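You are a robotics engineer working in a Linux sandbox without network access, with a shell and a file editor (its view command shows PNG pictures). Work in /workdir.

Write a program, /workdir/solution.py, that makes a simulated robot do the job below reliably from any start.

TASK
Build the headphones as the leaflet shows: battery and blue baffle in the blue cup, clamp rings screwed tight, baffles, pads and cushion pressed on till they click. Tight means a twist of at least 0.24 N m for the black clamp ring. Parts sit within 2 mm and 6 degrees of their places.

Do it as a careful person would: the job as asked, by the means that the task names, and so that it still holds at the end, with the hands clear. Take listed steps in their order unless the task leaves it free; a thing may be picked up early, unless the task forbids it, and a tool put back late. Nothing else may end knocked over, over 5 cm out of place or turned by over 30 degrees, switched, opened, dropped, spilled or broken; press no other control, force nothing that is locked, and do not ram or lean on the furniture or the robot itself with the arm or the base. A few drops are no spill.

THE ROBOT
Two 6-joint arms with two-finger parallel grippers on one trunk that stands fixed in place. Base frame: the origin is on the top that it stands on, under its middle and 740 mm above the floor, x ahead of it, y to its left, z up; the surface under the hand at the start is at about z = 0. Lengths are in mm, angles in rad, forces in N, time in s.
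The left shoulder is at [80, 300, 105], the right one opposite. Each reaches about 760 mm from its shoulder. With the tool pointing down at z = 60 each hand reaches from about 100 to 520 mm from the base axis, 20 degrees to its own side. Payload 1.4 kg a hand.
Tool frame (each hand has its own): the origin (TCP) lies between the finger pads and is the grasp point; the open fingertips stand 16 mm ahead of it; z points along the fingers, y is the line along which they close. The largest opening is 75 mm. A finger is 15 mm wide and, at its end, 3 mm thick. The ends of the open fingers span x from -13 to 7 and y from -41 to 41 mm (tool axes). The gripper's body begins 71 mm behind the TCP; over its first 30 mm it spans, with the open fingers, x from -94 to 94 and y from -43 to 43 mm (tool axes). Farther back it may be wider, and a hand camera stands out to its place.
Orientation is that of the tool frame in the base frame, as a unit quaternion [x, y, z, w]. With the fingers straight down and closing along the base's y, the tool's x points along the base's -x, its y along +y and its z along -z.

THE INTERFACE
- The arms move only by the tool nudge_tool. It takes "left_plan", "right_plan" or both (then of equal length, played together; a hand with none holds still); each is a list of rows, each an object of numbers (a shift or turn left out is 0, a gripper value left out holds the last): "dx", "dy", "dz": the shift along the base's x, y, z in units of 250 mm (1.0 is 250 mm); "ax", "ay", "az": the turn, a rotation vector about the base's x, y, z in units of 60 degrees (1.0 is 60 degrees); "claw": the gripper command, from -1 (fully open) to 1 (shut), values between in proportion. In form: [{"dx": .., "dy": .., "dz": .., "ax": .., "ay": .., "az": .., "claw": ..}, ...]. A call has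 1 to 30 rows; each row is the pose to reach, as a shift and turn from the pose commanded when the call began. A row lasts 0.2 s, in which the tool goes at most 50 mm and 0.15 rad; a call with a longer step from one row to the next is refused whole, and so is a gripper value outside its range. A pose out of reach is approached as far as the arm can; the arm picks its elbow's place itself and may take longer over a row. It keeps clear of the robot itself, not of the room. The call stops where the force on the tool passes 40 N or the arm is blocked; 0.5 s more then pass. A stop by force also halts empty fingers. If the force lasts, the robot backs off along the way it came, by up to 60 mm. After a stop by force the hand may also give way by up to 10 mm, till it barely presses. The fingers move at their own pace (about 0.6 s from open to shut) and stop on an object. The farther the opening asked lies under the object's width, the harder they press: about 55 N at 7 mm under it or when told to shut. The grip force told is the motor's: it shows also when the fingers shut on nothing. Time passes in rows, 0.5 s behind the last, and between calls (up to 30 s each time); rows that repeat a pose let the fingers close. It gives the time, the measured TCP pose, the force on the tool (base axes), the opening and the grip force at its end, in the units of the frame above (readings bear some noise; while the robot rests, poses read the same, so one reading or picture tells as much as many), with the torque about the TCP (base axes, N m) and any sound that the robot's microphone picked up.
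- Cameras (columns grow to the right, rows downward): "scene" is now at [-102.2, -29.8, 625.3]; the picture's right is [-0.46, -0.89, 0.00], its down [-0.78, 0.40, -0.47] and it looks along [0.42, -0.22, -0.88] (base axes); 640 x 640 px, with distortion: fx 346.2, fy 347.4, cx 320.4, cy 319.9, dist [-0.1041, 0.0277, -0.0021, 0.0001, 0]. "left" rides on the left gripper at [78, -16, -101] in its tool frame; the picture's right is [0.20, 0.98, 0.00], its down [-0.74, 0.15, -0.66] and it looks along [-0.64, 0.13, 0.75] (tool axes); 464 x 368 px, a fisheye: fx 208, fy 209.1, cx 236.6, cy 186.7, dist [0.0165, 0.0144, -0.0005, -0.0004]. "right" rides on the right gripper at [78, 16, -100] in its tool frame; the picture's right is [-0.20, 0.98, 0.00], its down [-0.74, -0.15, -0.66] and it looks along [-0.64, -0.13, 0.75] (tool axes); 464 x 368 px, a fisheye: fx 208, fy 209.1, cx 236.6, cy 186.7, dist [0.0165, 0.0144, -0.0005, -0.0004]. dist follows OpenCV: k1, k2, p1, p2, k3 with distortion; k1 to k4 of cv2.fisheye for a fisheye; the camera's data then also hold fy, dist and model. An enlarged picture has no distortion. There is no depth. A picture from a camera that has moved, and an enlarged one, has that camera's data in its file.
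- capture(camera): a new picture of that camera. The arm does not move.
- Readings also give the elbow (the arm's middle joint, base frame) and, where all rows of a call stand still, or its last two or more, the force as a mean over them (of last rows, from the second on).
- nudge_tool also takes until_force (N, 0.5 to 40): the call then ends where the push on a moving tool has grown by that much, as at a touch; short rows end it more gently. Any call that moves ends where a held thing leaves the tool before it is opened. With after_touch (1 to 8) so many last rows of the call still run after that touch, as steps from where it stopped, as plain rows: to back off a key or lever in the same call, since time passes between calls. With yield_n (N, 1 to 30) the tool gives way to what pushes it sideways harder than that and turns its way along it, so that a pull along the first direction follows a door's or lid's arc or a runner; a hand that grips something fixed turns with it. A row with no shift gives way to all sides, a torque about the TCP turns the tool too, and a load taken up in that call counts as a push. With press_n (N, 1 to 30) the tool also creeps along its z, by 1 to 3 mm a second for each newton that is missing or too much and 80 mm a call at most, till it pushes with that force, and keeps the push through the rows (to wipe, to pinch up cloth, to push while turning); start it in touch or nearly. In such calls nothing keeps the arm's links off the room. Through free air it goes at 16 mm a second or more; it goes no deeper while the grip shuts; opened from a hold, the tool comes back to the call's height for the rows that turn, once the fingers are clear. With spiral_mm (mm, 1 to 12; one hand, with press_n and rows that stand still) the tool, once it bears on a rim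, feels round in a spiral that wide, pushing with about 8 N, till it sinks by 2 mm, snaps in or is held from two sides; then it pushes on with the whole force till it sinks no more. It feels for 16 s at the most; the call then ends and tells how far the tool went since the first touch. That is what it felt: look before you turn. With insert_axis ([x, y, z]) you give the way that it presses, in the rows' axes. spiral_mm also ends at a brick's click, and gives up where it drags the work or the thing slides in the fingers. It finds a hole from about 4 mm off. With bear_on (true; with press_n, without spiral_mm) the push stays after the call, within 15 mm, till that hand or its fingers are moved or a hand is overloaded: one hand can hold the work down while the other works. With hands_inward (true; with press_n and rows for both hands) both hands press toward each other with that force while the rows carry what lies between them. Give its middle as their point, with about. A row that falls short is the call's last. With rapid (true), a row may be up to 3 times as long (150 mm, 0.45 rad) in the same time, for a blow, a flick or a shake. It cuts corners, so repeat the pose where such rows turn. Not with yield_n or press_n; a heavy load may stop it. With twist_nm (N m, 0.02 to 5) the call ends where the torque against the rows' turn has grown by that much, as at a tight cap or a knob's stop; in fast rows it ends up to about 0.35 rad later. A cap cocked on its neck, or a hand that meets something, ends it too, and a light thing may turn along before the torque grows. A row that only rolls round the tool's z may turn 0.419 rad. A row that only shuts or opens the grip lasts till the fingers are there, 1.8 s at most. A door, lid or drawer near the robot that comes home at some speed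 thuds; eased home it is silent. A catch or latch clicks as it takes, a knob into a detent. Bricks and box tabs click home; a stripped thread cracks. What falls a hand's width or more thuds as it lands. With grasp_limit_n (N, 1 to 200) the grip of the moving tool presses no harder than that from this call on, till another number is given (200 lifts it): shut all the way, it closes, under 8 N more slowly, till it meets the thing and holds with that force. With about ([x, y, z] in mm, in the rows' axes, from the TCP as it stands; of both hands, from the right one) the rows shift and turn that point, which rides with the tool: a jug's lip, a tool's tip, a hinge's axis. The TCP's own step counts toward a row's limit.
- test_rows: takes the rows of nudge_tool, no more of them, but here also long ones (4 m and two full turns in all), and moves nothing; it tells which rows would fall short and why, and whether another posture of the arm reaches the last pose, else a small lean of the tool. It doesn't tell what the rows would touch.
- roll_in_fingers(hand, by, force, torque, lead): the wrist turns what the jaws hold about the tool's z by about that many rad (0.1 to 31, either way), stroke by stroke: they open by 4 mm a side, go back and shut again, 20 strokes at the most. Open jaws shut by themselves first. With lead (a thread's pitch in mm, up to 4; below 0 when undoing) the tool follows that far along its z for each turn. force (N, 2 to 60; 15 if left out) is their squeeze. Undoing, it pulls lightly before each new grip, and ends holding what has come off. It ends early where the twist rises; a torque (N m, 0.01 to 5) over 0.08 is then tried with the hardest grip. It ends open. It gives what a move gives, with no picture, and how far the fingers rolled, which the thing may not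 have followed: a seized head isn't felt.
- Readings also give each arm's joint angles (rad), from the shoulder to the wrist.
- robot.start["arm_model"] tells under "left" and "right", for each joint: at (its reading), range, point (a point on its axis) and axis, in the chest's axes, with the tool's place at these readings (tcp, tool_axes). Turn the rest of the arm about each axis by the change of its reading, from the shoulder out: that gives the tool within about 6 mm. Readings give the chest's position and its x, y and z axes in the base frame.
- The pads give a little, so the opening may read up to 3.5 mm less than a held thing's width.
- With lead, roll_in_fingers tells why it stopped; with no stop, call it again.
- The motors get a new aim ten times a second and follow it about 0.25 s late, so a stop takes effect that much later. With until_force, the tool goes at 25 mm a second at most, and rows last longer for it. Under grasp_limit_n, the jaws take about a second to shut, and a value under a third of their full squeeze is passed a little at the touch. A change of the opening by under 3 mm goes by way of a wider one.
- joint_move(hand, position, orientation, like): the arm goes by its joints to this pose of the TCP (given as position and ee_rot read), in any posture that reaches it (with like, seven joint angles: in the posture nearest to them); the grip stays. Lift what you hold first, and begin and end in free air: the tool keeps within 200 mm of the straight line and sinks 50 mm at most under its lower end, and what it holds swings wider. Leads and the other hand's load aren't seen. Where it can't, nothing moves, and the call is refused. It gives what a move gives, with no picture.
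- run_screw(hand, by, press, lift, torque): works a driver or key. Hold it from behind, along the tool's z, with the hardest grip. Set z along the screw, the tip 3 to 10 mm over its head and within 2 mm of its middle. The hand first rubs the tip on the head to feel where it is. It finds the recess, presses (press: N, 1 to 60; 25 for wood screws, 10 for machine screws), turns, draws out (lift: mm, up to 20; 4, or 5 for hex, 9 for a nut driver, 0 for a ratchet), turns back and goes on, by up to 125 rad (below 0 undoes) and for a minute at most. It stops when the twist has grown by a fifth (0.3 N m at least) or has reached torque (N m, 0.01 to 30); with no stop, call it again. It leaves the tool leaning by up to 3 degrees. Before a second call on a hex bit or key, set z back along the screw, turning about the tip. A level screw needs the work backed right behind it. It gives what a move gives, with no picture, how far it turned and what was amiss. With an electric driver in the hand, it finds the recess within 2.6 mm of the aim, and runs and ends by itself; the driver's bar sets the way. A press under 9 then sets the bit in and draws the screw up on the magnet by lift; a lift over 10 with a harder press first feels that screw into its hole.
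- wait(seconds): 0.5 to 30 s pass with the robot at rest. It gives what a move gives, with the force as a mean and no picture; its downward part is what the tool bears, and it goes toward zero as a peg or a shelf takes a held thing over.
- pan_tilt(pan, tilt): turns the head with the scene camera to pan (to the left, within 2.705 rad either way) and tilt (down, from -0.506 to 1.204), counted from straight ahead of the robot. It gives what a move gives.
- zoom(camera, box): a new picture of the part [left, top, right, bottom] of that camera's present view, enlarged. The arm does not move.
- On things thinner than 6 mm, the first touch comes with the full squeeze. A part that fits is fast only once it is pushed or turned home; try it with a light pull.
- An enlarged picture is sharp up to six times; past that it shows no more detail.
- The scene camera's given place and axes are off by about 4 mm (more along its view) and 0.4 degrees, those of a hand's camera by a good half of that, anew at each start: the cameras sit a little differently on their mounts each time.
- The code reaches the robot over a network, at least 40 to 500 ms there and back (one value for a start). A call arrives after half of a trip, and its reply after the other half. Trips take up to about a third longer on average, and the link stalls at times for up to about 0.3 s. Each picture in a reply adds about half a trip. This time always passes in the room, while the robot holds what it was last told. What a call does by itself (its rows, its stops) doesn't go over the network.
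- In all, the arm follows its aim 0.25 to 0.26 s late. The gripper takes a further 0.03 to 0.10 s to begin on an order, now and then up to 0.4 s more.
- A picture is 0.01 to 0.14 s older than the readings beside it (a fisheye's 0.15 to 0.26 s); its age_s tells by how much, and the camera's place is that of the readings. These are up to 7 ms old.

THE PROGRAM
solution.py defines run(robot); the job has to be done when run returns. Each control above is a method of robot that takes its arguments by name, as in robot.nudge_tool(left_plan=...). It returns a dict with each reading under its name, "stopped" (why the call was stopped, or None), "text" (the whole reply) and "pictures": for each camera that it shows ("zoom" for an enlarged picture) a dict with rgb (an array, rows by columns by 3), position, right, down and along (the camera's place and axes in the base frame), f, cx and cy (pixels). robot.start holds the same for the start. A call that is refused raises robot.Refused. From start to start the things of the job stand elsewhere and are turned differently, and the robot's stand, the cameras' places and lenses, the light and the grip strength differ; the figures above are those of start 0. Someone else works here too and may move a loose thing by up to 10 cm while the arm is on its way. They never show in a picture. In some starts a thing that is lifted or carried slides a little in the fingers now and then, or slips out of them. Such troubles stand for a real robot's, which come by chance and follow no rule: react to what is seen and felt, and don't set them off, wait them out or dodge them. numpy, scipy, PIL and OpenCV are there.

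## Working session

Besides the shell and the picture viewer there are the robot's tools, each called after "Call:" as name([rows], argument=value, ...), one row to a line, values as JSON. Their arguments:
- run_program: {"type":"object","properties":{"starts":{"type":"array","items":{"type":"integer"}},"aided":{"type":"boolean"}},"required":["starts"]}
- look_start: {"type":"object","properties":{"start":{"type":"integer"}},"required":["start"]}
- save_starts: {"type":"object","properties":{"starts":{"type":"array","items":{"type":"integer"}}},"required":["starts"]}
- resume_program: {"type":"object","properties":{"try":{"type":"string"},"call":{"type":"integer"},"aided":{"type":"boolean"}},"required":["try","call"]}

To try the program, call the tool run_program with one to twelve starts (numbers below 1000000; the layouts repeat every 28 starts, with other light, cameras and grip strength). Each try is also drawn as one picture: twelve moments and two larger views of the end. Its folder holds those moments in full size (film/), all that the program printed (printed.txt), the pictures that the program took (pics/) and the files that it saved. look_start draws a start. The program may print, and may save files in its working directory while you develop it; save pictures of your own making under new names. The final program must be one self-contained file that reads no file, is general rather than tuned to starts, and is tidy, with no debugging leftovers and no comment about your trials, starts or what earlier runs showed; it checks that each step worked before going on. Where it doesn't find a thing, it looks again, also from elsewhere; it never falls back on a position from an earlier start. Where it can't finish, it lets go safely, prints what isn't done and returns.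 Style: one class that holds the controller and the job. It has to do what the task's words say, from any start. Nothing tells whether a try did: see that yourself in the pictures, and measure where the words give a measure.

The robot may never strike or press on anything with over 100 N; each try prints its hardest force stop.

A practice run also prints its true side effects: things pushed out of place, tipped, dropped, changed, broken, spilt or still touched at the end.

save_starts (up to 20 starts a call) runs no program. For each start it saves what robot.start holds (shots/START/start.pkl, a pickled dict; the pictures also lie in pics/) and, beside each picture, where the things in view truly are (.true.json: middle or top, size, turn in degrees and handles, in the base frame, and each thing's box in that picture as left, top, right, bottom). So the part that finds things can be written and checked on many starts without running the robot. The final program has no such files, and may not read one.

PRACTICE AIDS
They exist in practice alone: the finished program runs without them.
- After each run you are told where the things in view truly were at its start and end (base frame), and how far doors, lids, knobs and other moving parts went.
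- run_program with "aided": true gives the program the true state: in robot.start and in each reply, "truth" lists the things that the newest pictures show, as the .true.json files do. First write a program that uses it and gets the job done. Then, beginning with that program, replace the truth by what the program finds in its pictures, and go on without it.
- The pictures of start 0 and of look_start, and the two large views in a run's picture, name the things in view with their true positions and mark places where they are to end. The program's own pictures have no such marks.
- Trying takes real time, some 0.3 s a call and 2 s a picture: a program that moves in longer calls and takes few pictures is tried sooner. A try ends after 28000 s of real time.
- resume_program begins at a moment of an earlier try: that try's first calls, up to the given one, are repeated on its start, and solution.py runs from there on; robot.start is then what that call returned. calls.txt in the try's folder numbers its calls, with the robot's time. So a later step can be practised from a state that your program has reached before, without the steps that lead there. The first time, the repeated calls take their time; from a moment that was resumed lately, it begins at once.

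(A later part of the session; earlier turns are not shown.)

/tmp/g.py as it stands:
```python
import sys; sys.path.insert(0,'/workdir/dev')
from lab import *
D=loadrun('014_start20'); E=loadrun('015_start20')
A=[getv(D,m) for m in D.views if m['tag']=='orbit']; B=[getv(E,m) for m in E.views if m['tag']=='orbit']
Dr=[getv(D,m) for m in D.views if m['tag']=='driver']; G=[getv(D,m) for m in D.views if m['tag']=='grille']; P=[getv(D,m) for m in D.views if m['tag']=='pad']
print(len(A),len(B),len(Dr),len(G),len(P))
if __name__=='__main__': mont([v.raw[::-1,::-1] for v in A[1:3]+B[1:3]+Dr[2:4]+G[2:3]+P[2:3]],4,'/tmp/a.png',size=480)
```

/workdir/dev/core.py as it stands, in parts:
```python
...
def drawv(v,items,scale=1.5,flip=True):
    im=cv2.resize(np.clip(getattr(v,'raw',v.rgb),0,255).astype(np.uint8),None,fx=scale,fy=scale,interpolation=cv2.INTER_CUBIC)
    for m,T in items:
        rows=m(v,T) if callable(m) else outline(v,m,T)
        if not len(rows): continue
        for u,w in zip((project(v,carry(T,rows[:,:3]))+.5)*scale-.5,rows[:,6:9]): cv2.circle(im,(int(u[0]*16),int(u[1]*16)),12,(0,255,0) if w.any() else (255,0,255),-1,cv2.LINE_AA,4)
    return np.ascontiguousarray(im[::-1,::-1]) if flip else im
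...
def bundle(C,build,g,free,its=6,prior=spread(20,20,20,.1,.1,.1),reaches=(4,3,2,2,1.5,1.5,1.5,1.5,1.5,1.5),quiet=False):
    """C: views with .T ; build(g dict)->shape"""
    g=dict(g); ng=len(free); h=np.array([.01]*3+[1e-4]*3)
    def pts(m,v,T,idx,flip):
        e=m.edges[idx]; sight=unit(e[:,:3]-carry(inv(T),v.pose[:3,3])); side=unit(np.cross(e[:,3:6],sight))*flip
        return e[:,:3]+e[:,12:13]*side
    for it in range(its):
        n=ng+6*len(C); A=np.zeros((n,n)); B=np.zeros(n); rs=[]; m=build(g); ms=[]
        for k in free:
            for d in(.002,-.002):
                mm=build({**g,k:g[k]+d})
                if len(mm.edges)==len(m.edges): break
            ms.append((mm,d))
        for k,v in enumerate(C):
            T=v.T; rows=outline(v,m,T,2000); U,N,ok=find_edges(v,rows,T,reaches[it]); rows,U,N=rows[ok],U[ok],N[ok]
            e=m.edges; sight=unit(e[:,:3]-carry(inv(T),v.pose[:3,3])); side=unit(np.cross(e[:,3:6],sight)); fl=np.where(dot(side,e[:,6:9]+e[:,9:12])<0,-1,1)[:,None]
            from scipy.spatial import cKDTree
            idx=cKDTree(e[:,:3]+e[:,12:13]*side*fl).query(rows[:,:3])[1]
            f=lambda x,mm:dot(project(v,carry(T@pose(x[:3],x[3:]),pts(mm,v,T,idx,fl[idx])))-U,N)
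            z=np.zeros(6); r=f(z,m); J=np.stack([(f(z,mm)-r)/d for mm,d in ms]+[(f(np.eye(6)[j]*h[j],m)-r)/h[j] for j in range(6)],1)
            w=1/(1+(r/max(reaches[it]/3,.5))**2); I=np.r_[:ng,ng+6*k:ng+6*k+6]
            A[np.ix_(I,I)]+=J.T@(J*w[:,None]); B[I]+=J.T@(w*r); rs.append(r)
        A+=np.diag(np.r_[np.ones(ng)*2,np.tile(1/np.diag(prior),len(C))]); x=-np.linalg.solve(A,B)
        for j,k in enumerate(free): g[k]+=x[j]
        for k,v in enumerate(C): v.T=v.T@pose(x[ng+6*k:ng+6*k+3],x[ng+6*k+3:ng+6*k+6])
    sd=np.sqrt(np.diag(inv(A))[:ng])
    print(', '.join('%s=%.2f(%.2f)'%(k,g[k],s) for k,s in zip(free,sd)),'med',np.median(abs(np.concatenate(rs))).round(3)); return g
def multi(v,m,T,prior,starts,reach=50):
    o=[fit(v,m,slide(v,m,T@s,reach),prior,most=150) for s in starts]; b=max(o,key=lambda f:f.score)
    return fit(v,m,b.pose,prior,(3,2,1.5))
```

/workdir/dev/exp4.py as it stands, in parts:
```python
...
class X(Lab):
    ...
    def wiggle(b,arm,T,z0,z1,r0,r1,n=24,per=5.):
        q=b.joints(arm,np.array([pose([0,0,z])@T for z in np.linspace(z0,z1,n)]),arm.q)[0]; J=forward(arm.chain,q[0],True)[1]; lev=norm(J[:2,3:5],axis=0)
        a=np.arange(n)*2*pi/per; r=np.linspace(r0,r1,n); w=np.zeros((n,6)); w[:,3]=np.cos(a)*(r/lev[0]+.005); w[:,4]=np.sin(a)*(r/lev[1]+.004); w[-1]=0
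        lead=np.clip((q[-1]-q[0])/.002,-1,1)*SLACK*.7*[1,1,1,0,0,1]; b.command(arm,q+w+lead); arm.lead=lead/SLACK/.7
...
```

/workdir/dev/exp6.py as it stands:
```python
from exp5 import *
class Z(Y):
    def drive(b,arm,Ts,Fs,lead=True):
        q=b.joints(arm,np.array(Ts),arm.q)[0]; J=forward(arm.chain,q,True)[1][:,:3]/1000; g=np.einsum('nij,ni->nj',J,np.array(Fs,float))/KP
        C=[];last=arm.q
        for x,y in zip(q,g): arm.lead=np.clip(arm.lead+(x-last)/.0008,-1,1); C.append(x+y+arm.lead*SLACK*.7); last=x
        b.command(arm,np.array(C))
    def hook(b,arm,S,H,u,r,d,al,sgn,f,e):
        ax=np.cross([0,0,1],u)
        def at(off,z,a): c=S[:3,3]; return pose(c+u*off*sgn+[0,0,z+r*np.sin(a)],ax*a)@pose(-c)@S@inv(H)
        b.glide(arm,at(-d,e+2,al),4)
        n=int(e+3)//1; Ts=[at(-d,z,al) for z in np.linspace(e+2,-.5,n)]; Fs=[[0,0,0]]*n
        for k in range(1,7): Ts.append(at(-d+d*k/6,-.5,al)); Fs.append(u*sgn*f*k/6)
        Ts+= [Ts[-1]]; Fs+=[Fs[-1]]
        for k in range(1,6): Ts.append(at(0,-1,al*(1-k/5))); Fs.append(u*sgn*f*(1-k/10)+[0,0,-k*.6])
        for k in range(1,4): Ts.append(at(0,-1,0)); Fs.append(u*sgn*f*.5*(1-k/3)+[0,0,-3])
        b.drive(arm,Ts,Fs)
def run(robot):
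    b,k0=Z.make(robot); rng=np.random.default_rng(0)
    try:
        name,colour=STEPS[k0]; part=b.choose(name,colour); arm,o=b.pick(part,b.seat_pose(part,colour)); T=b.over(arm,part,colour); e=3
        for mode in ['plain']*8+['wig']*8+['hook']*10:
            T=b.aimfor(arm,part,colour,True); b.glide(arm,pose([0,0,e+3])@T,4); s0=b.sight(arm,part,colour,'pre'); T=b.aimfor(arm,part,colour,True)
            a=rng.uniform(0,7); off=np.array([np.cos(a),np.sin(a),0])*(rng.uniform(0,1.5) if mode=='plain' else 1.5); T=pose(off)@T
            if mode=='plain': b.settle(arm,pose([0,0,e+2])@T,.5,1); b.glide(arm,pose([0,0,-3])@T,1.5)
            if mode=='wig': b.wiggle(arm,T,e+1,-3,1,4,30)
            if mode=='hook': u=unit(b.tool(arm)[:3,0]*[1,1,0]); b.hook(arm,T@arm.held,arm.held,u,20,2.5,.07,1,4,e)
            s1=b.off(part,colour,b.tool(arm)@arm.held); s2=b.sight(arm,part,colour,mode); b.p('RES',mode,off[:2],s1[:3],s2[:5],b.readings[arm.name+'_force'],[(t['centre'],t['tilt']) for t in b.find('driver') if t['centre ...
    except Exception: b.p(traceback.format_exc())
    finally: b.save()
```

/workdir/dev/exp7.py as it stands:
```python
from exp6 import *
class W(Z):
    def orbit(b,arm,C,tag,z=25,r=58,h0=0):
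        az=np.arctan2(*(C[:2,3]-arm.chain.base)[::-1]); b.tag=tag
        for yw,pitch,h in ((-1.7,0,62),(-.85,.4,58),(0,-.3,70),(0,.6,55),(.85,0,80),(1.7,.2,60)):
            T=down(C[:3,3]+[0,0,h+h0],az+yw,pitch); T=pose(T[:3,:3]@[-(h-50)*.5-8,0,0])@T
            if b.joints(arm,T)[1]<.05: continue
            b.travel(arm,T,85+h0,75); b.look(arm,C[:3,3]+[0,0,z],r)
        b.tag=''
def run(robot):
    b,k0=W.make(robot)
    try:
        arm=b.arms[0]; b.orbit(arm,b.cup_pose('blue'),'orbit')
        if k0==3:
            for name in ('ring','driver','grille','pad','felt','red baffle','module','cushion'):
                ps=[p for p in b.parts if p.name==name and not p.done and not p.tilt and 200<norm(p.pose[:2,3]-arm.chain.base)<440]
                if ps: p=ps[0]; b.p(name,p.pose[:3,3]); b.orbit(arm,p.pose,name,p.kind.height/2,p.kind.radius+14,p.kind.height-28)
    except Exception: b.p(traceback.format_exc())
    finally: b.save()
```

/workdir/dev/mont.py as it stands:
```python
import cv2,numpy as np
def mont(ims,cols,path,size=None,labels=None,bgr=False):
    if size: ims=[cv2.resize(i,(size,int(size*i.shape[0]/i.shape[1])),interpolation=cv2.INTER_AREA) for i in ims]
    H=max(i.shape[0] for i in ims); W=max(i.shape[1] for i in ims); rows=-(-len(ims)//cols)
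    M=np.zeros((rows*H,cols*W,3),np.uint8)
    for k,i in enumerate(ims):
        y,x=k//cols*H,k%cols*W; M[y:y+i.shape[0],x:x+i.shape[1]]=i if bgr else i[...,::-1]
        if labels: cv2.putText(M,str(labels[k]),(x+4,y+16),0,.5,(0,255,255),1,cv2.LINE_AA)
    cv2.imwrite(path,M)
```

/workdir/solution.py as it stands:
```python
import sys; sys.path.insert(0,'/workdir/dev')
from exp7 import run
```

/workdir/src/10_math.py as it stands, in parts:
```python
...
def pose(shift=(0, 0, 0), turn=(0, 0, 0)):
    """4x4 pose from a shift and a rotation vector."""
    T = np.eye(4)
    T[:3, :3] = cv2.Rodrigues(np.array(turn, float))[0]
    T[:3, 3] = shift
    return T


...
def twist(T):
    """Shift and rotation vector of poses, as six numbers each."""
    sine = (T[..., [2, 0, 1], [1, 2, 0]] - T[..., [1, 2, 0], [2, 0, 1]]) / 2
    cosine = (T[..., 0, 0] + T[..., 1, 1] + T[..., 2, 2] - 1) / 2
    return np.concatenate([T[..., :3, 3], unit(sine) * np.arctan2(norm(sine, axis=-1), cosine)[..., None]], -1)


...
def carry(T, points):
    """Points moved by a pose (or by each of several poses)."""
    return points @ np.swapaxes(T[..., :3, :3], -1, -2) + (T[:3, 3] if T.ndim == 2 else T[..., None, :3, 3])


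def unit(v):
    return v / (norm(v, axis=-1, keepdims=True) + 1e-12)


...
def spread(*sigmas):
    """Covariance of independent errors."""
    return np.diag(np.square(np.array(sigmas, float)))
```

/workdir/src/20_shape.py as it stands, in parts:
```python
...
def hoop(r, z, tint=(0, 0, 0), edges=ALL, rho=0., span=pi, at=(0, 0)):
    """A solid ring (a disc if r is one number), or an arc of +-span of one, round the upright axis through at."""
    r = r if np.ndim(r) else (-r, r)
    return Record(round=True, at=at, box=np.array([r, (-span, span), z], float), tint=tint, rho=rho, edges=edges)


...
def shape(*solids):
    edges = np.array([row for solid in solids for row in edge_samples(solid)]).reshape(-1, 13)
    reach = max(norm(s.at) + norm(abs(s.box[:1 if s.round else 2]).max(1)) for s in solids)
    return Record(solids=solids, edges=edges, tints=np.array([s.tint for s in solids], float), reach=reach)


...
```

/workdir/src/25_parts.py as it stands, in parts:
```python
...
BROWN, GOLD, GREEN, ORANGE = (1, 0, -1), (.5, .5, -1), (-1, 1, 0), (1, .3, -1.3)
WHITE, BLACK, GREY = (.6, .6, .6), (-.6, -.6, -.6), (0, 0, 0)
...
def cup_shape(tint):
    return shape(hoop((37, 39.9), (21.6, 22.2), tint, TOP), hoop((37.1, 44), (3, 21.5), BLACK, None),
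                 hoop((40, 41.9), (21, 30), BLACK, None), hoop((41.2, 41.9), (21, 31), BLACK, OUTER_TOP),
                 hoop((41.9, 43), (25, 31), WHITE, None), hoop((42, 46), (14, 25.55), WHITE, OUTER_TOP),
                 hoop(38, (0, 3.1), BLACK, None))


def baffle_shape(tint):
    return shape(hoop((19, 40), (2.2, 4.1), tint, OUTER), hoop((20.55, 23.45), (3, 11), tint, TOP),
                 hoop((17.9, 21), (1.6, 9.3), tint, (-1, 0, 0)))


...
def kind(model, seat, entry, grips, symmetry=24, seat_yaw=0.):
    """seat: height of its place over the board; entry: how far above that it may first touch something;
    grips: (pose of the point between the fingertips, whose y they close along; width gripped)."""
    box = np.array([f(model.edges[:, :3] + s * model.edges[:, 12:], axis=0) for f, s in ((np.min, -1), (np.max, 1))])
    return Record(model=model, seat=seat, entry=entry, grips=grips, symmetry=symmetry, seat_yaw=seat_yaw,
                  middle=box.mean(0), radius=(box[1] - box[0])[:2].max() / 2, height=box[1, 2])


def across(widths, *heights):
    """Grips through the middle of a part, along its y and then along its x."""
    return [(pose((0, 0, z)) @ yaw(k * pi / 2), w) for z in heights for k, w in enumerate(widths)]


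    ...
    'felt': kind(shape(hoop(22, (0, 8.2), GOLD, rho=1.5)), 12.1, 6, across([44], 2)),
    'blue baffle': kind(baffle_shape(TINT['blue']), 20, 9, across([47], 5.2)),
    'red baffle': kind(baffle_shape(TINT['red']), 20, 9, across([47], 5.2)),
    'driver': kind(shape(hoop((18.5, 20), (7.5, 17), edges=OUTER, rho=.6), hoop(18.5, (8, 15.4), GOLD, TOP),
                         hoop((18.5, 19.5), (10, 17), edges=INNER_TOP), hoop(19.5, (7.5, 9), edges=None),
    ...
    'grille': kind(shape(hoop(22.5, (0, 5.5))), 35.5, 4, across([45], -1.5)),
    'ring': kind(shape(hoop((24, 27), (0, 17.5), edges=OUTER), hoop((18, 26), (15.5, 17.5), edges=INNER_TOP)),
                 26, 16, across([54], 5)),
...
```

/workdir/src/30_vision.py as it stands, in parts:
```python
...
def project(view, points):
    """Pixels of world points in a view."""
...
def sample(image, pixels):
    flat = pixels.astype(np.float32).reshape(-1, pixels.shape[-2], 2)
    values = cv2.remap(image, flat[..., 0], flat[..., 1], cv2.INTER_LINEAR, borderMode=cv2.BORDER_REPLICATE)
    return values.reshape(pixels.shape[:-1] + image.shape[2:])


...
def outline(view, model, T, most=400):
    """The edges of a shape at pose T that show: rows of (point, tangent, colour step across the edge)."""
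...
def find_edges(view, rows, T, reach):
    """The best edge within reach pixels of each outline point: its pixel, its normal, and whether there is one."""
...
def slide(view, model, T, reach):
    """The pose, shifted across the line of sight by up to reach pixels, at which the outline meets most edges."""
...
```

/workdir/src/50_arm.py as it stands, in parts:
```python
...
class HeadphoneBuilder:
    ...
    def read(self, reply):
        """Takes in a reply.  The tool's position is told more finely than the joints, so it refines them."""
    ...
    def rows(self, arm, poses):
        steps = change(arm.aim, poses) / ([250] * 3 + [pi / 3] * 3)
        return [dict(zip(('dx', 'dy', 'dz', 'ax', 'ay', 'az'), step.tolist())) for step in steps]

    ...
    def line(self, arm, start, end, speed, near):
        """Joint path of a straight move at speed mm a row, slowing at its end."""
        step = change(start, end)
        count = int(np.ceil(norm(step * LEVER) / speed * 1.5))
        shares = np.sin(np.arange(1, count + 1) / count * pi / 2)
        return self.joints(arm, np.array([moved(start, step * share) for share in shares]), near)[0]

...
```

View /tmp/a.png

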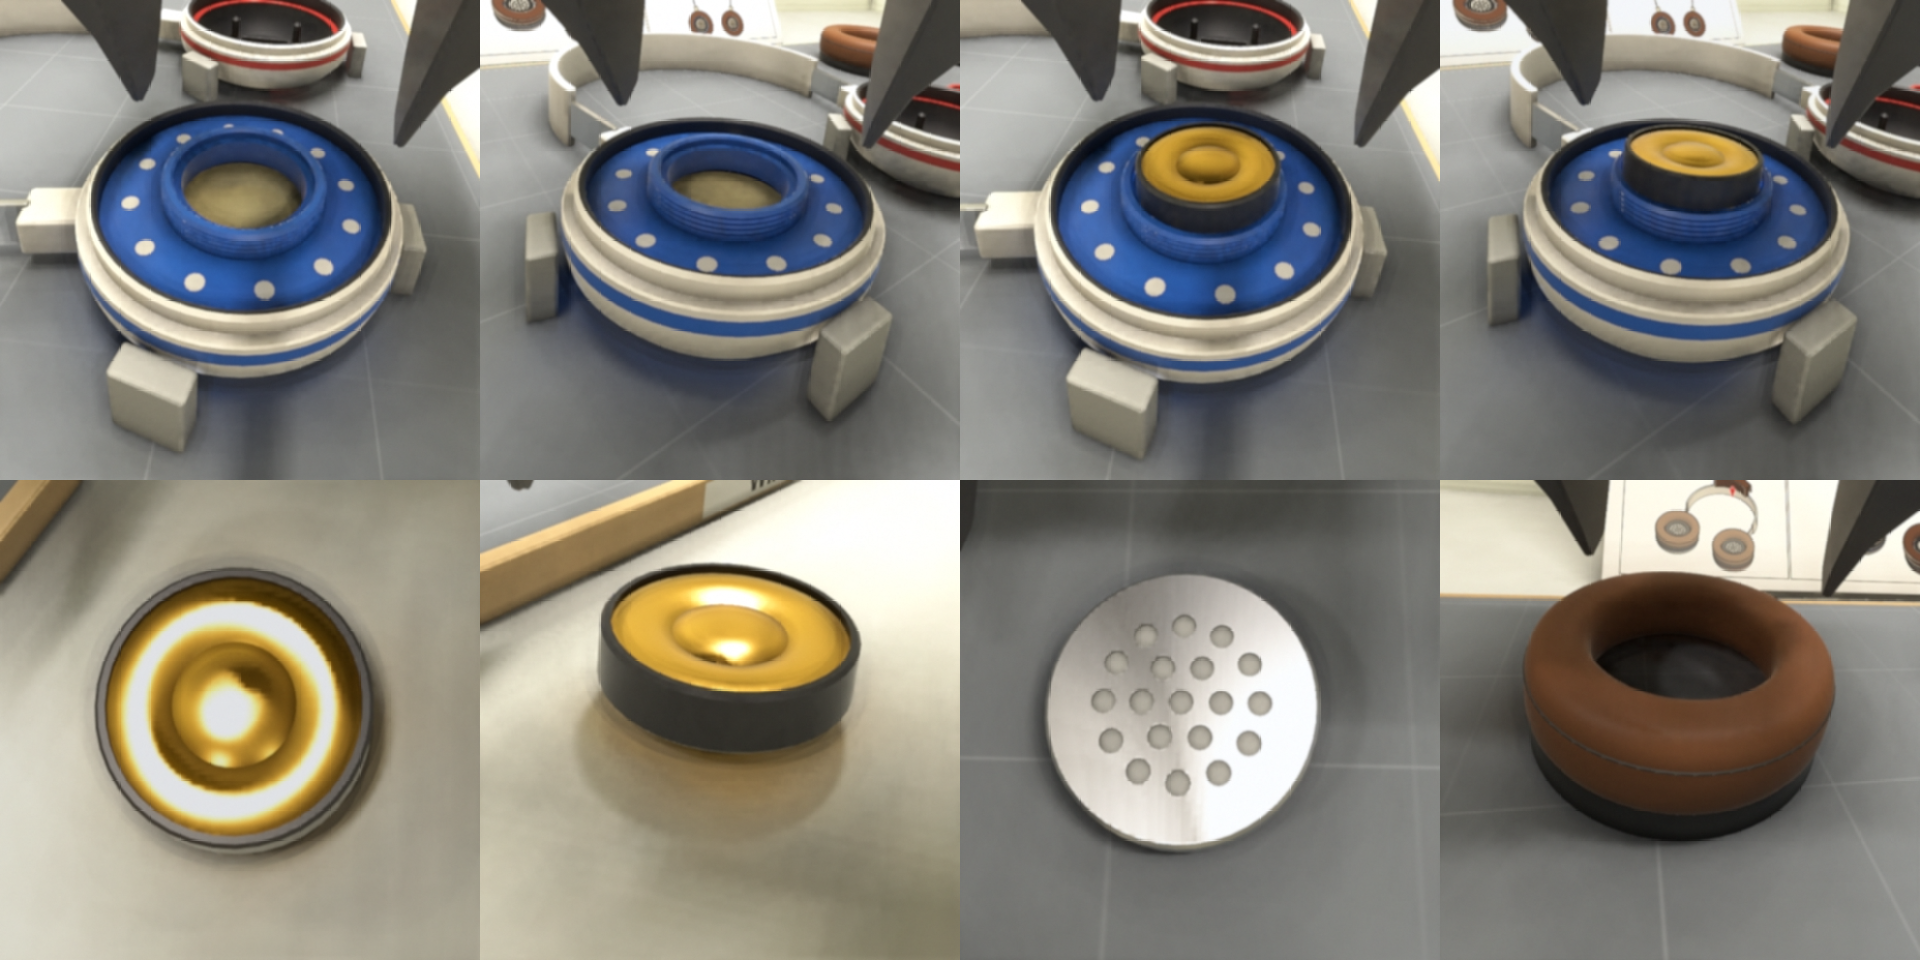

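```bash
cd /workdir && cat >> dev/core.py <<'E'
def bundle2(C,build,g,free,reaches=(5,4,3,2,2,1.5,1.5,1.5),sig=(1.,1,1,.004,.004,1e-4),common=(5,5,5,.003,.003,1e-4),only=None):
    """views carry .T0 (nominal pose of the shape); poses = T0 * (common + own)"""
    from scipy.spatial import cKDTree
    g=dict(g); ng=len(free); h=np.array([.01]*3+[1e-4]*3); X=np.array([getattr(v,'x',np.zeros(6)) for v in C]); c=X.mean(0); W=1/np.square(sig)
    def pts(m,v,T,idx,flip):
        e=m.edges[idx]; sight=unit(e[:,:3]-carry(inv(T),v.pose[:3,3])); return e[:,:3]+e[:,12:13]*unit(np.cross(e[:,3:6],sight))*flip
    for reach in reaches:
        n=ng+6+6*len(C); A=np.zeros((n,n)); B=np.zeros(n); rs=[]; m=build(g); ms=[]
        for k in free:
            for d in(.002,-.002):
                mm=build({**g,k:g[k]+d})
                if len(mm.edges)==len(m.edges): break
            ms.append((mm,d))
        for k,v in enumerate(C):
            P=lambda x:v.T0@pose(x[:3],x[3:]); T=P(X[k]); rows=outline(v,m,T,2000); U,N,ok=find_edges(v,rows,T,reach); rows,U,N=rows[ok],U[ok],N[ok]
            e=m.edges; sight=unit(e[:,:3]-carry(inv(T),v.pose[:3,3])); side=unit(np.cross(e[:,3:6],sight)); fl=np.where(dot(side,e[:,6:9]+e[:,9:12])<0,-1,1)[:,None]
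            idx=cKDTree(e[:,:3]+e[:,12:13]*side*fl).query(rows[:,:3])[1]
            f=lambda x,mm:dot(project(v,carry(P(X[k]+x),pts(mm,v,T,idx,fl[idx])))-U,N)
            z=np.zeros(6); r=f(z,m); J=np.stack([(f(z,mm)-r)/d for mm,d in ms]+[(f(np.eye(6)[j]*h[j],m)-r)/h[j] for j in range(6)],1)
            w=.3/(1+(r/max(reach/3,.5))**2); o=ng+6+6*k; I=np.r_[:ng,o:o+6]; A[np.ix_(I,I)]+=J.T@(J*w[:,None]); B[I]+=J.T@(w*r); rs.append(r)
            Jp=np.c_[-np.eye(6),np.eye(6)]; I=np.r_[ng:ng+6,o:o+6]; A[np.ix_(I,I)]+=Jp.T@(Jp*W[:,None]); B[I]+=Jp.T@(W*(X[k]-c))
        A[:ng,:ng]+=np.eye(ng); A[ng:ng+6,ng:ng+6]+=np.diag(1/np.square(common)); B[ng:ng+6]+=c/np.square(common); x=-np.linalg.solve(A,B)
        for j,k in enumerate(free): g[k]+=x[j]
        c=c+x[ng:ng+6]; X=X+x[ng+6:].reshape(-1,6)
    for v,x in zip(C,X): v.x=x; v.T=v.T0@pose(x[:3],x[3:])
    sd=np.sqrt(np.diag(inv(A))[:ng]); print(', '.join('%s=%.2f(%.2f)'%(k,g[k],s) for k,s in zip(free,sd)),'med',np.median(abs(np.concatenate(rs))).round(3),'common',c*[1,1,1,57,57,57],'sd',X.std(0)*[1,1,1,57,57,57]); return g
def section(C,rr,zz,path,scale=14,near=None):
    """edge evidence for circles (r,z) about the shape's axis"""
    a=np.linspace(0,2*pi,120,endpoint=False); R,Z=np.meshgrid(rr,zz); S=np.zeros(R.shape)
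    for v in C:
        P=np.stack([R[...,None]*np.cos(a),R[...,None]*np.sin(a),Z[...,None]+0*a],-1); u=project(v,carry(v.T,P)); t=unit(np.roll(u,-1,2)-np.roll(u,1,2)); n=np.stack([t[...,1],-t[...,0]],-1)
        d=norm(sample(v.rgb,u+.6*n)-sample(v.rgb,u-.6*n),axis=-1); S+=np.sqrt(np.minimum(d,40)).mean(-1)
    S=(S-S.min())/np.ptp(S); k=scale*(rr[1]-rr[0]); im=cv2.applyColorMap(cv2.resize((S[::-1]**1.5*255).astype(np.uint8),None,fx=k,fy=k,interpolation=cv2.INTER_CUBIC),cv2.COLORMAP_INFERNO)
    for r in range(int(np.ceil(rr[0]/5))*5,int(rr[-1]),5): x=int((r-rr[0])*scale+k/2); cv2.line(im,(x,0),(x,im.shape[0]),(90,90,90)); cv2.putText(im,str(r),(x+2,12),0,.4,(255,255,255))
    for z in range(int(np.ceil(zz[0]/5))*5,int(zz[-1]),5): y=int((zz[-1]-z)*scale+k/2); cv2.line(im,(0,y),(im.shape[1],y),(90,90,90)); cv2.putText(im,str(z),(2,y-2),0,.4,(255,255,255))
    cv2.imwrite(path,im)
E
cat > /tmp/g2.py <<'E'
from g import *
C=D.frame@pose(CUP_AT['blue']); BL=TINT['blue']
def cup(g): return [hoop((g['lipi'],g['lipr']),(21,g['lipz']),BLACK,OUTER_TOP),hoop((g['lipr'],43),(25,g['lipz']),WHITE,None),hoop((42,g['shr']),(g['s1'],g['shz']),WHITE,OUTER_TOP),
   hoop((42,g['str']),(g['s0'],g['s1']),BL,OUTER),hoop((30,g['str']-.1),(g['s0']-4,g['s0']),WHITE,None)]
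def baf(g): return [hoop((21,g['fr']),(22,g['fz']),BL,OUTER_TOP),hoop((g['ci'],g['co']),(23,g['cz']),BL,TOP),hoop((g['hr'],21),(g['h0'],g['h1']),BL,(-1,0,0))]
def drv(g):
    at=(g['x'],g['y']); return [hoop((g['ri'],20),(30,g['top']),BLACK,TOP,at=at),hoop(g['ri'],(30,g['gz']),GOLD,TOP,at=at)]
g=dict(lipi=40.3,lipr=41.9,lipz=31,shr=46,shz=25.55,s0=16,s1=20,str=46,fr=40,fz=25.2,ci=20.55,co=23.45,cz=33,hr=18,h0=22.2,h1=30.5,x=0,y=0,ri=18.7,top=39.5,gz=38)
for v in A+B:
    v.T0=C; f=fit(v,shape(*cup(g)[:3]),slide(v,shape(*cup(g)[:3]),C,20),spread(2,2,2,.004,.004,1e-4),mean=C); v.x=twist(inv(C)@f.pose); v.T=f.pose
section(A,np.arange(14,50,.15),np.arange(8,44,.15),'/tmp/s1.png',22); section(B,np.arange(14,50,.15),np.arange(8,44,.15),'/tmp/s2.png',22)
mont([cv2.imread('/tmp/s1.png'),cv2.imread('/tmp/s2.png')],2,'/tmp/a.png',bgr=True)
E
cd /tmp && python3 g2.py
```

```text
5 5 6 6 5Traceback (most recent call last):
  File "/tmp/g2.py", line 11, in <module>
    section(A,np.arange(14,50,.15),np.arange(8,44,.15),'/tmp/s1.png',22); section(B,np.arange(14,50,.15),np.arange(8,44,.15),'/tmp/s2.png',22)
    ~~~~~~~^^^^^^^^^^^^^^^^^^^^^^^^^^^^^^^^^^^^^^^^^^^^^^^^^^^^^^^^^^^^^
  File "/workdir/dev/core.py", line 83, in section
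    d=norm(sample(v.rgb,u+.6*n)-sample(v.rgb,u-.6*n),axis=-1); S+=np.sqrt(np.minimum(d,40)).mean(-1)
           ~~~~~~^^^^^^^^^^^^^^
  File "SRC", line 296, in sample
    values = cv2.remap(image, flat[..., 0], flat[..., 1], cv2.INTER_LINEAR, borderMode=cv2.BORDER_REPLICATE)
cv2.error: OpenCV(4.12.0) /io/opencv/modules/imgproc/src/imgwarp.cpp:1713: error: (-215:Assertion failed) dst.cols < SHRT_MAX && dst.rows < SHRT_MAX && src.cols < SHRT_MAX && src.rows < SHRT_MAX in function 'remap'
```

View /tmp/a.png

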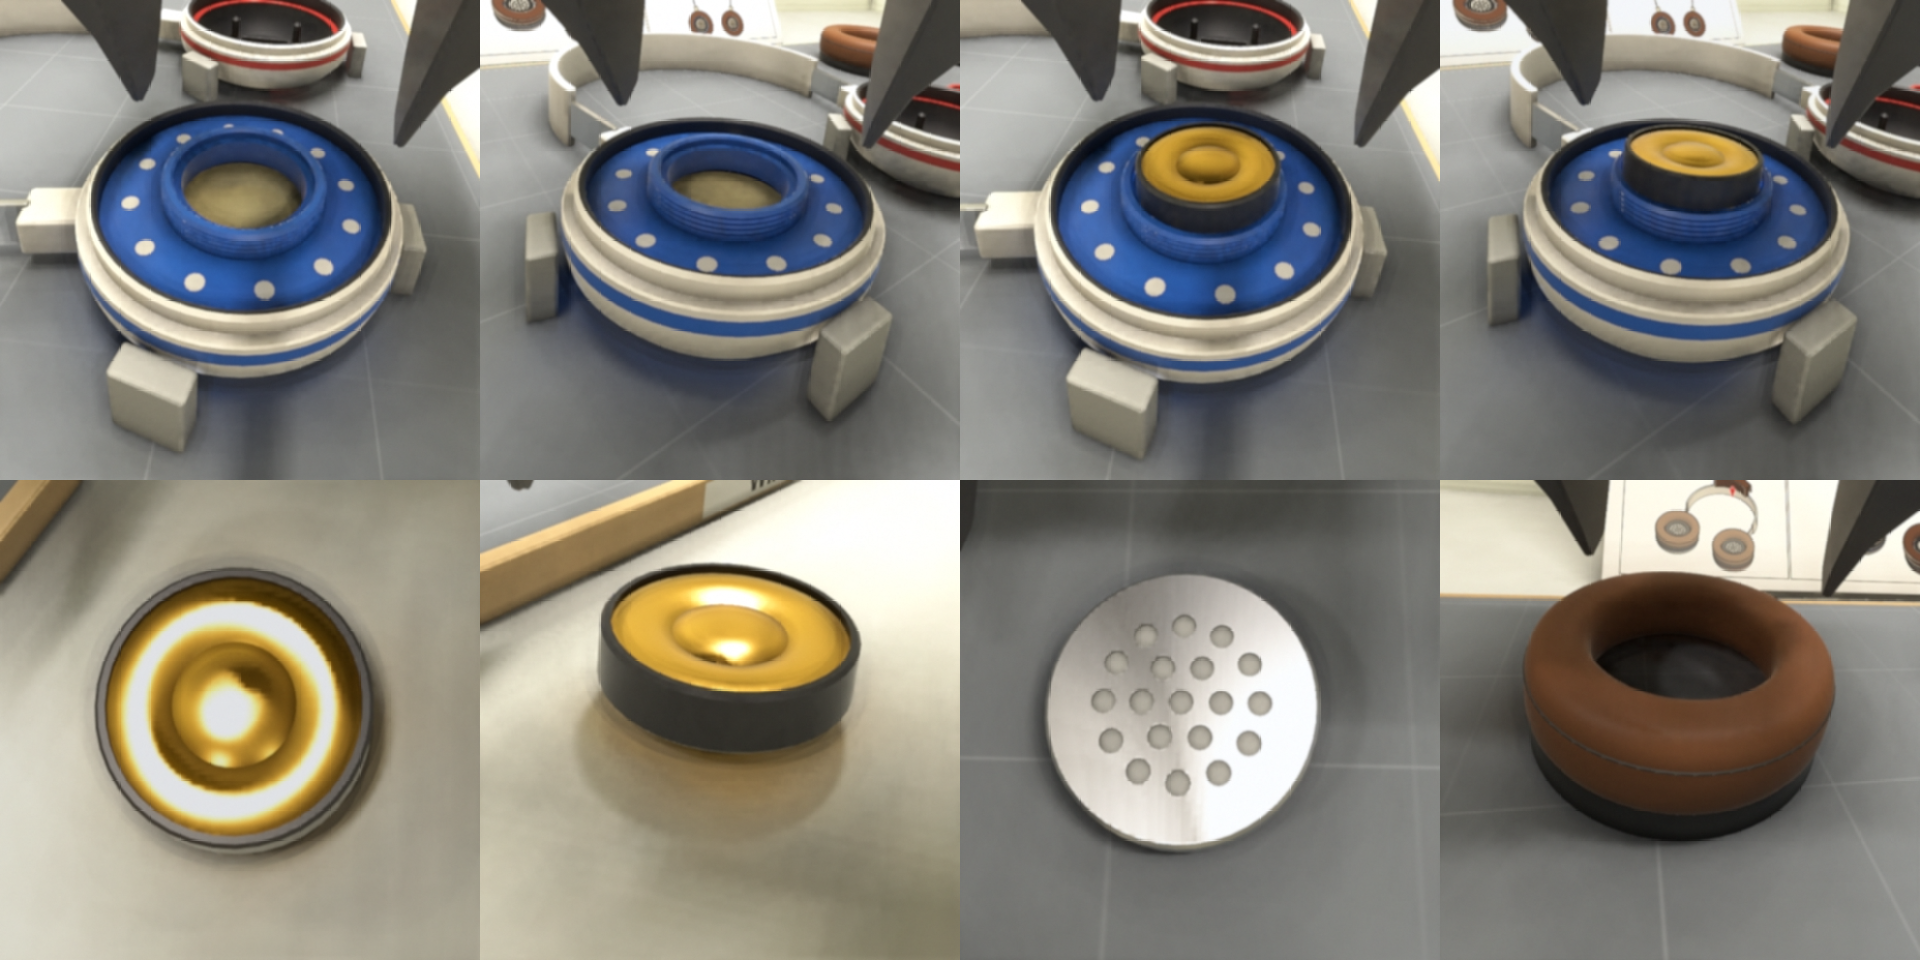

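```bash
cd /tmp && rm -f a.png && sed -i 's/,\.15)/,.2)/g; s/png.,22)/png'"'"',20)/g' g2.py && python3 g2.py
```

```text
5 5 6 6 5
```

View /tmp/a.png

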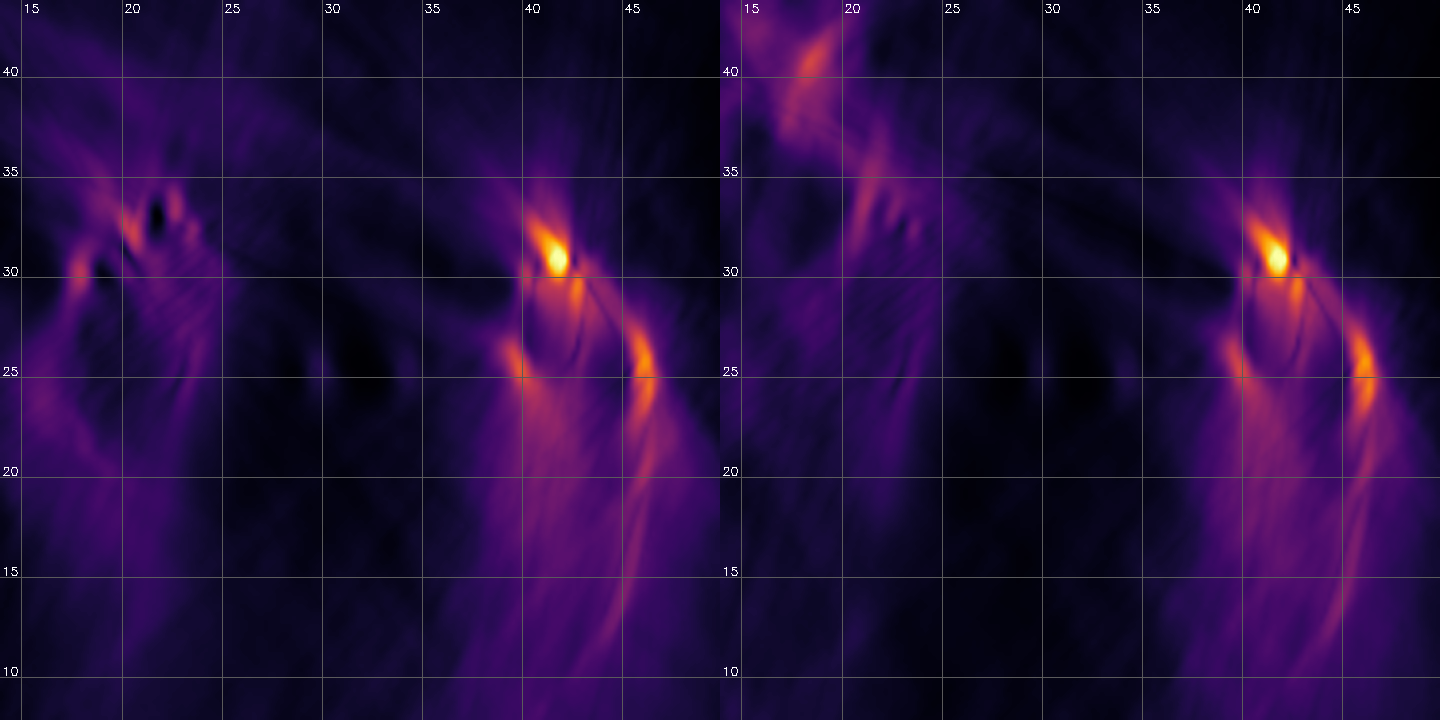

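```bash
cd /tmp && sed -i '/^section/d; /^mont/d' g2.py && cat > g3.py <<'E'
from g2 import *
g.update(s0=12.5,s1=20,str=45.5)
def cup(g): return [hoop((g['lipi'],g['lipr']),(21,g['lipz']),BLACK,OUTER_TOP),hoop((g['lipr'],43),(25,g['lipz']-.05),WHITE,None),hoop((42,g['shr']),(20,g['shz']),WHITE,OUTER_TOP)]
g=bundle2(A,lambda g:shape(*cup(g),*baf(g)),g,['lipz','shr','shz','fr','fz','ci','co','cz','hr','h0','h1'][1:],(3,2,2,1.5,1.5,1.5))
g.update(x=-.5,y=.5,top=40,gz=38.5)
g=bundle2(B,lambda g:shape(*cup(g),*baf(g)[:2],*drv(g)),g,['x','y','ri','top','gz'])
im=[drawv(v,[(shape(*cup(g),*baf(g)[:2],*drv(g)),v.T)],1) for v in B[1:2]]
# loose parts
def init(Vs,p,m):
    for v in Vs:
        v.T0=pose(p); f=multi(v,m,v.T0,spread(3,3,1,.004,.004,1e-4),[np.eye(4)]); v.x=twist(inv(v.T0)@f.pose)
d=dict(ri=18.7,top=16,gz=14.5,gr=18.6,bot=6.6,rho=.4)
drv2=lambda g:shape(hoop((g['ri'],20),(g['bot'],g['top']),BLACK,OUTER,rho=.4),hoop((g['ri'],19.5),(10,g['top']+.01),BLACK,INNER_TOP),hoop(g['gr'],(8,g['gz']),GOLD,TOP),hoop(19.5,(7.5,9),BLACK,None))
init(Dr,[144,96,0],drv2(d)); d=bundle2(Dr,drv2,d,['ri','gz','gr','bot'])
im+=[drawv(v,[(drv2(d),v.T)],1) for v in Dr[1:2]]
e=dict(h=5.5,r=22.5); gr=lambda g:shape(hoop(g['r'],(0,g['h']),rho=.0)); init(G,[308,253,16],gr(e)); e=bundle2(G,gr,e,['h']); im+=[drawv(v,[(gr(e),v.T)],1) for v in G[3:4]]
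p=dict(ri=29.3,ro=47.3,top=30,rho=8.8,br=45.8,bz=7); pad=lambda g:shape(hoop((g['ri'],g['ro']),(g['bz']-3,g['top']),BROWN,rho=g['rho']),hoop((38,g['br']),(g['bz'],16),BROWN,None),hoop((44,g['br']),(0,g['bz']),BLACK,OUTER))
init(P,[434,155,12],pad(p)); p=bundle2(P,pad,p,['ri','ro','top','br','bz']); im+=[drawv(v,[(pad(p),v.T)],1) for v in P[1:2]]
mont(im,4,'/tmp/a.png',size=440)
import json
print({t['name']:t['size'] for e in D.log for t in e['r'].get('truth',[])})
E
python3 g3.py
```

```text
5 5 6 6 5
shr=46.13(0.04), shz=25.63(0.10), fr=40.02(0.07), fz=25.40(0.14), ci=20.42(0.06), co=23.55(0.05), cz=32.32(0.09), hr=17.94(0.05), h0=22.23(0.16), h1=30.19(0.10) med 0.238 common [ 0.76 -0.41  0.08 -0.02 -0.16  0.  ] sd [1.11 1.63 0.6  0.09 0.1  0.  ]
x=-0.57(0.08), y=0.75(0.08), ri=18.26(0.07), top=40.50(0.12), gz=38.19(0.24) med 0.264 common [ 0.5  -0.32 -0.28 -0.   -0.14  0.  ] sd [0.88 1.31 0.65 0.08 0.09 0.  ]
ri=18.36(0.05), gz=14.84(0.13), gr=18.33(0.09), bot=7.65(0.14) med 0.489 common [-0.05 -0.66  2.87  0.01 -0.08  0.  ] sd [1.18 1.63 0.7  0.03 0.04 0.  ]
h=5.37(0.11) med 0.397 common [ 1.73  2.34 -0.6   0.07 -0.    0.  ] sd [1.74 1.31 0.91 0.03 0.01 0.  ]
ri=28.71(0.15), ro=46.49(0.22), top=30.34(0.26), br=44.90(0.23), bz=7.57(0.19) med 0.331 common [ 1.47  1.72  1.07  0.11 -0.01 -0.  ] sd [1.11 1.3  0.34 0.02 0.05 0.  ]
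{'radio module': [36.0, 26.0, 9.0], 'felt disc': [44.0, 43.0, 8.0], 'gold driver': [40.0, 40.0, 16.0], 'steel grille': [45.0, 45.0, 6.0], 'blue baffle': [80.0, 80.0, 11.0], 'brown ear pad': [95.0, 93.0, 29.0], 'red baffle': [80.0, 80.0, 11.0], 'black clamp ring': [54.0, 53.0, 15.0], 'headband cushion': [96.0, 31.0, 31.0], 'headphone frame': [224.0, 232.0, 31.0], 'grey work board': [800.0, 320.0, 32.0], 'headphone leaflet': [420.0, 193.0, 265.0]}
```

View /tmp/a.png

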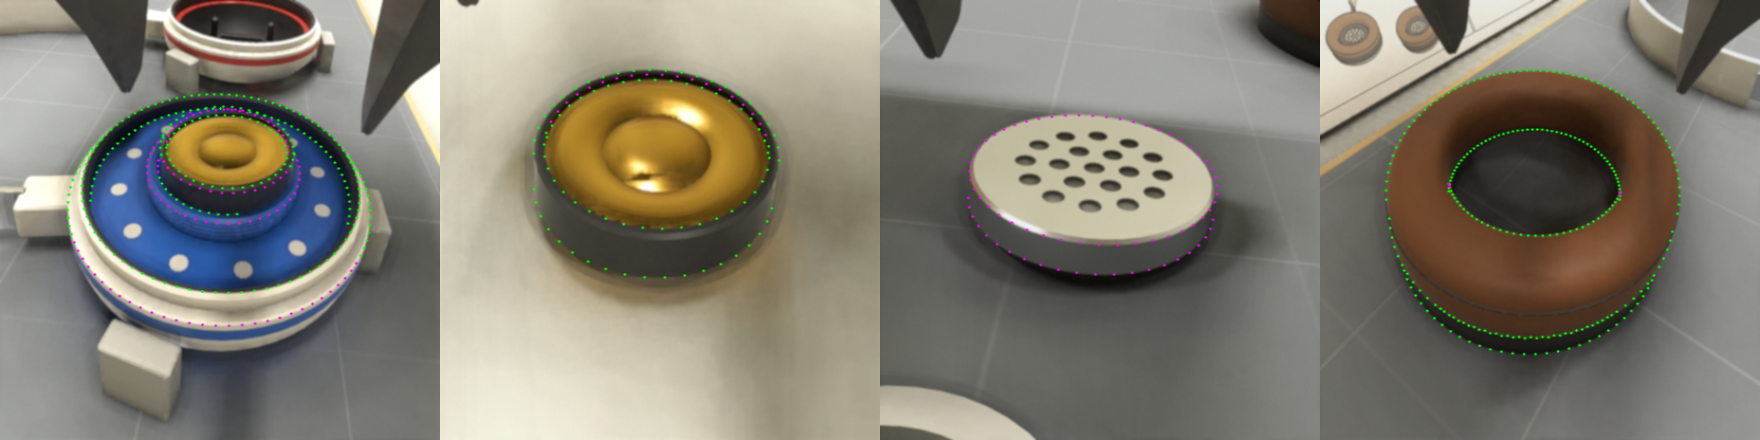

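```bash
cd /tmp && cat > g4.py <<'E'
from g2 import *
g.update(shr=46.13,shz=25.63,fr=40,fz=25.4,ci=20.42,co=23.55,cz=32.3,hr=17.94,h0=22.2,h1=30.2,x=-.5,y=.7,ri=18.3,gr=18.3,top=40,gz=38.5,ro=20,rt=40)
def cup(g): return [hoop((g['lipi'],g['lipr']),(21,g['lipz']),BLACK,OUTER_TOP),hoop((g['lipr'],43),(25,g['lipz']-.05),WHITE,None),hoop((42,g['shr']),(20,g['shz']),WHITE,OUTER_TOP)]
def drv(g):
    at=(g['x'],g['y']); return [hoop((g['ri'],g['ro']),(30,g['top']),BLACK,INNER_TOP,at=at),hoop(g['gr'],(30,g['gz']),GOLD,TOP,at=at),hoop((g['gr'],19.5),(30,g['gz']),BLACK,None,at=at)]
b2=lambda g:[hoop((21,g['fr']),(22,g['fz']),BL,OUTER_TOP),hoop((g['ci'],g['co']),(23,g['cz']),BL,OUTER_TOP)]
g=bundle2(B,lambda g:shape(*cup(g),*b2(g),*drv(g)),g,['x','y','ri','top','gz','gr'])
def init(Vs,p,m):
    for v in Vs:
        v.T0=pose(p); f=multi(v,m,v.T0,spread(3,3,1,.004,.004,1e-4),[np.eye(4)]); v.x=twist(inv(v.T0)@f.pose)
d=dict(ri=18.4,top=17,gz=15.5,gr=18.3,bot=8,ro=20,rt=17)
drv2=lambda g:shape(hoop((19,g['ro']),(g['bot'],g['top']),BLACK,OUTER,rho=.4),hoop((g['ri'],19.5),(10,g['rt']),BLACK,INNER_TOP),hoop(g['gr'],(9,g['gz']),GOLD,TOP),hoop((g['gr'],19.5),(9,g['gz']),BLACK,None))
init(Dr,[144,96,0],drv2(d)); d=bundle2(Dr,drv2,d,['ri','gz','gr','bot','ro','rt'],sig=(1,1,.5,.003,.003,1e-4))
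for v in Dr: print(v.x[:3],v.pose[:3,2])
e=dict(h=5.5,r=22.5); gr=lambda g:shape(hoop(g['r'],(0,g['h']),rho=.0)); init(G,[308,253,16],gr(e)); e=bundle2(G,gr,e,['h','r'],sig=(1,1,.5,.003,.003,1e-4))
for v in G: print(v.x[:3],v.pose[:3,2])
E
python3 g4.py
```

```text
5 5 6 6 5
x=-0.62(0.12), y=0.97(0.11), ri=18.00(0.08), top=39.75(0.15), gz=37.38(0.48), gr=18.63(0.91) med 0.22 common [ 0.5  -0.32 -0.26 -0.   -0.14 -0.  ] sd [0.88 1.31 0.65 0.09 0.09 0.  ]
ri=18.01(0.08), gz=16.02(0.14), gr=17.91(0.10), bot=8.75(0.20), ro=19.19(0.19), rt=17.22(0.12) med 0.314 common [-0.48 -0.18  3.52 -0.07 -0.05  0.  ] sd [1.2  1.   0.38 0.01 0.02 0.  ]
[-0.66 -2.08  3.87] [-0.59 -0.29 -0.76]
[ 1.51 -0.47  3.3 ] [-0.27 -0.85 -0.45]
[-2.16  0.95  3.22] [ 0.27 -0.31 -0.91]
[0.46 0.05 4.04] [ 0.49 -0.83 -0.27]
[-0.61  0.78  3.74] [ 0.65 -0.08 -0.75]
[-1.45 -0.34  2.98] [ 0.61  0.5  -0.61]
h=5.32(0.11), r=22.03(0.10) med 0.423 common [ 1.11  2.55  1.31  0.1  -0.06 -0.  ] sd [1.44 1.1  0.3  0.02 0.01 0.  ]
[2.6  1.87 0.89] [-0.07 -0.65 -0.75]
[2.7  3.32 1.06] [ 0.56 -0.69 -0.45]
[-1.3   3.61  1.45] [ 0.41  0.06 -0.91]
[1.85 2.58 1.78] [ 0.96 -0.04 -0.27]
[0.03 3.5  1.53] [ 0.42  0.5  -0.76]
[0.82 0.51 1.16] [-0.09  0.78 -0.61]
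```

```bash
cd /tmp && cat > g5.py <<'E'
from g2 import *
def init(Vs,p,m):
    for v in Vs:
        v.T0=pose(p); f=multi(v,m,v.T0,spread(3,3,1,.004,.004,1e-4),[np.eye(4)]); v.x=twist(inv(v.T0)@f.pose)
for rho in (.8,1.5):
  d=dict(top=16.2,gz=15,bot=6.6,ro=19.8)
  drv2=lambda g:shape(hoop((16.5,g['ro']),(g['bot'],g['top']),BLACK,OUTER,rho=rho),hoop((18,19),(10,16.2),BLACK,INNER_TOP),hoop(17.95,(9,g['gz']),GOLD,TOP))
  drv2=lambda g:shape(hoop((18.05,g['ro']),(g['bot'],g['top']),BLACK,OUTER,rho=min(rho,.85)),hoop((18,19),(10,16.2),BLACK,INNER_TOP),hoop(17.95,(9,g['gz']),GOLD,TOP),hoop(18.5,(7.5,9),BLACK,None))
  init(Dr,[144,96,4],drv2(d)); d=bundle2(Dr,drv2,d,['top','gz','bot','ro'],sig=(1,1,.5,.003,.003,1e-4)); break
E
python3 g5.py
cd /workdir && python3 - <<'E'
import re
s=open('src/25_parts.py').read()
s=s.replace("""    return shape(hoop((19, 40), (2.2, 4.1), tint, OUTER), hoop((20.55, 23.45), (3, 11), tint, TOP),
                 hoop((17.9, 21), (1.6, 9.3), tint, (-1, 0, 0)))""","""    return shape(hoop((19, 40), (1.3, 3.2), tint, OUTER), hoop((20.45, 23.5), (2, 10.1), tint, TOP),
                 hoop((17.95, 21), (.1, 8), tint, (-1, 0, 0)))""")
s=s.replace("20, 9, across([47], 5.2))","22.2, 9, across([47], 4.6))")
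s=s.replace("hoop((42, 46), (14, 25.55), WHITE, OUTER_TOP)","hoop((42, 46.1), (14, 25.6), WHITE, OUTER_TOP)")
a=s.index("    'driver': kind("); b=s.index("    'ring': kind(")
s=s[:a]+"""    'driver': kind(shape(hoop((18.05, 19.5), (7.4, 16.2), BLACK, OUTER, .7), hoop(17.95, (9, 15), GOLD, TOP),
                         hoop((18, 19), (10, 16.2), BLACK, INNER_TOP), hoop(18.5, (7.5, 9), BLACK, None),
                         hoop(15, (0, 7.5), GOLD, None)), 23.6, 3, across([40], 11)),
    'grille': kind(shape(hoop(22.1, (0, 5.3))), 34.7, 5, across([45], 0)),
"""+s[b:]
open('src/25_parts.py','w').write(s)
s=open('dev/exp6.py').read()
s=s.replace("class Z(Y):\n","""class Z(Y):
    def inhand(b,arm,part,v=None):
        H=arm.held; super().inhand(arm,part,v)
        if v is not None: arm.held=H
""")
s=s.replace("['plain']*8+['wig']*8+['hook']*10","['plain']*10+['wig']*8+['hook']*8").replace("rng.uniform(0,1.5) if","rng.uniform(0,1.) if").replace("b.wiggle(arm,T,e+1,-3,1,4,30)","b.wiggle(arm,T,e+1,-2,.5,4,30)").replace("pose([0,0,-3])@T,1.5)","pose([0,0,-2])@T,1.5)")
open('dev/exp6.py','w').write(s)
E
sed -i 's/exp7/exp6/' solution.py
```

```text
5 5 6 6 5
top=16.24(0.11), gz=14.95(0.09), bot=5.96(0.17), ro=19.35(0.11) med 0.345 common [-0.49 -0.15  0.51 -0.07 -0.08  0.  ] sd [1.21 1.06 0.38 0.01 0.03 0.  ]
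```

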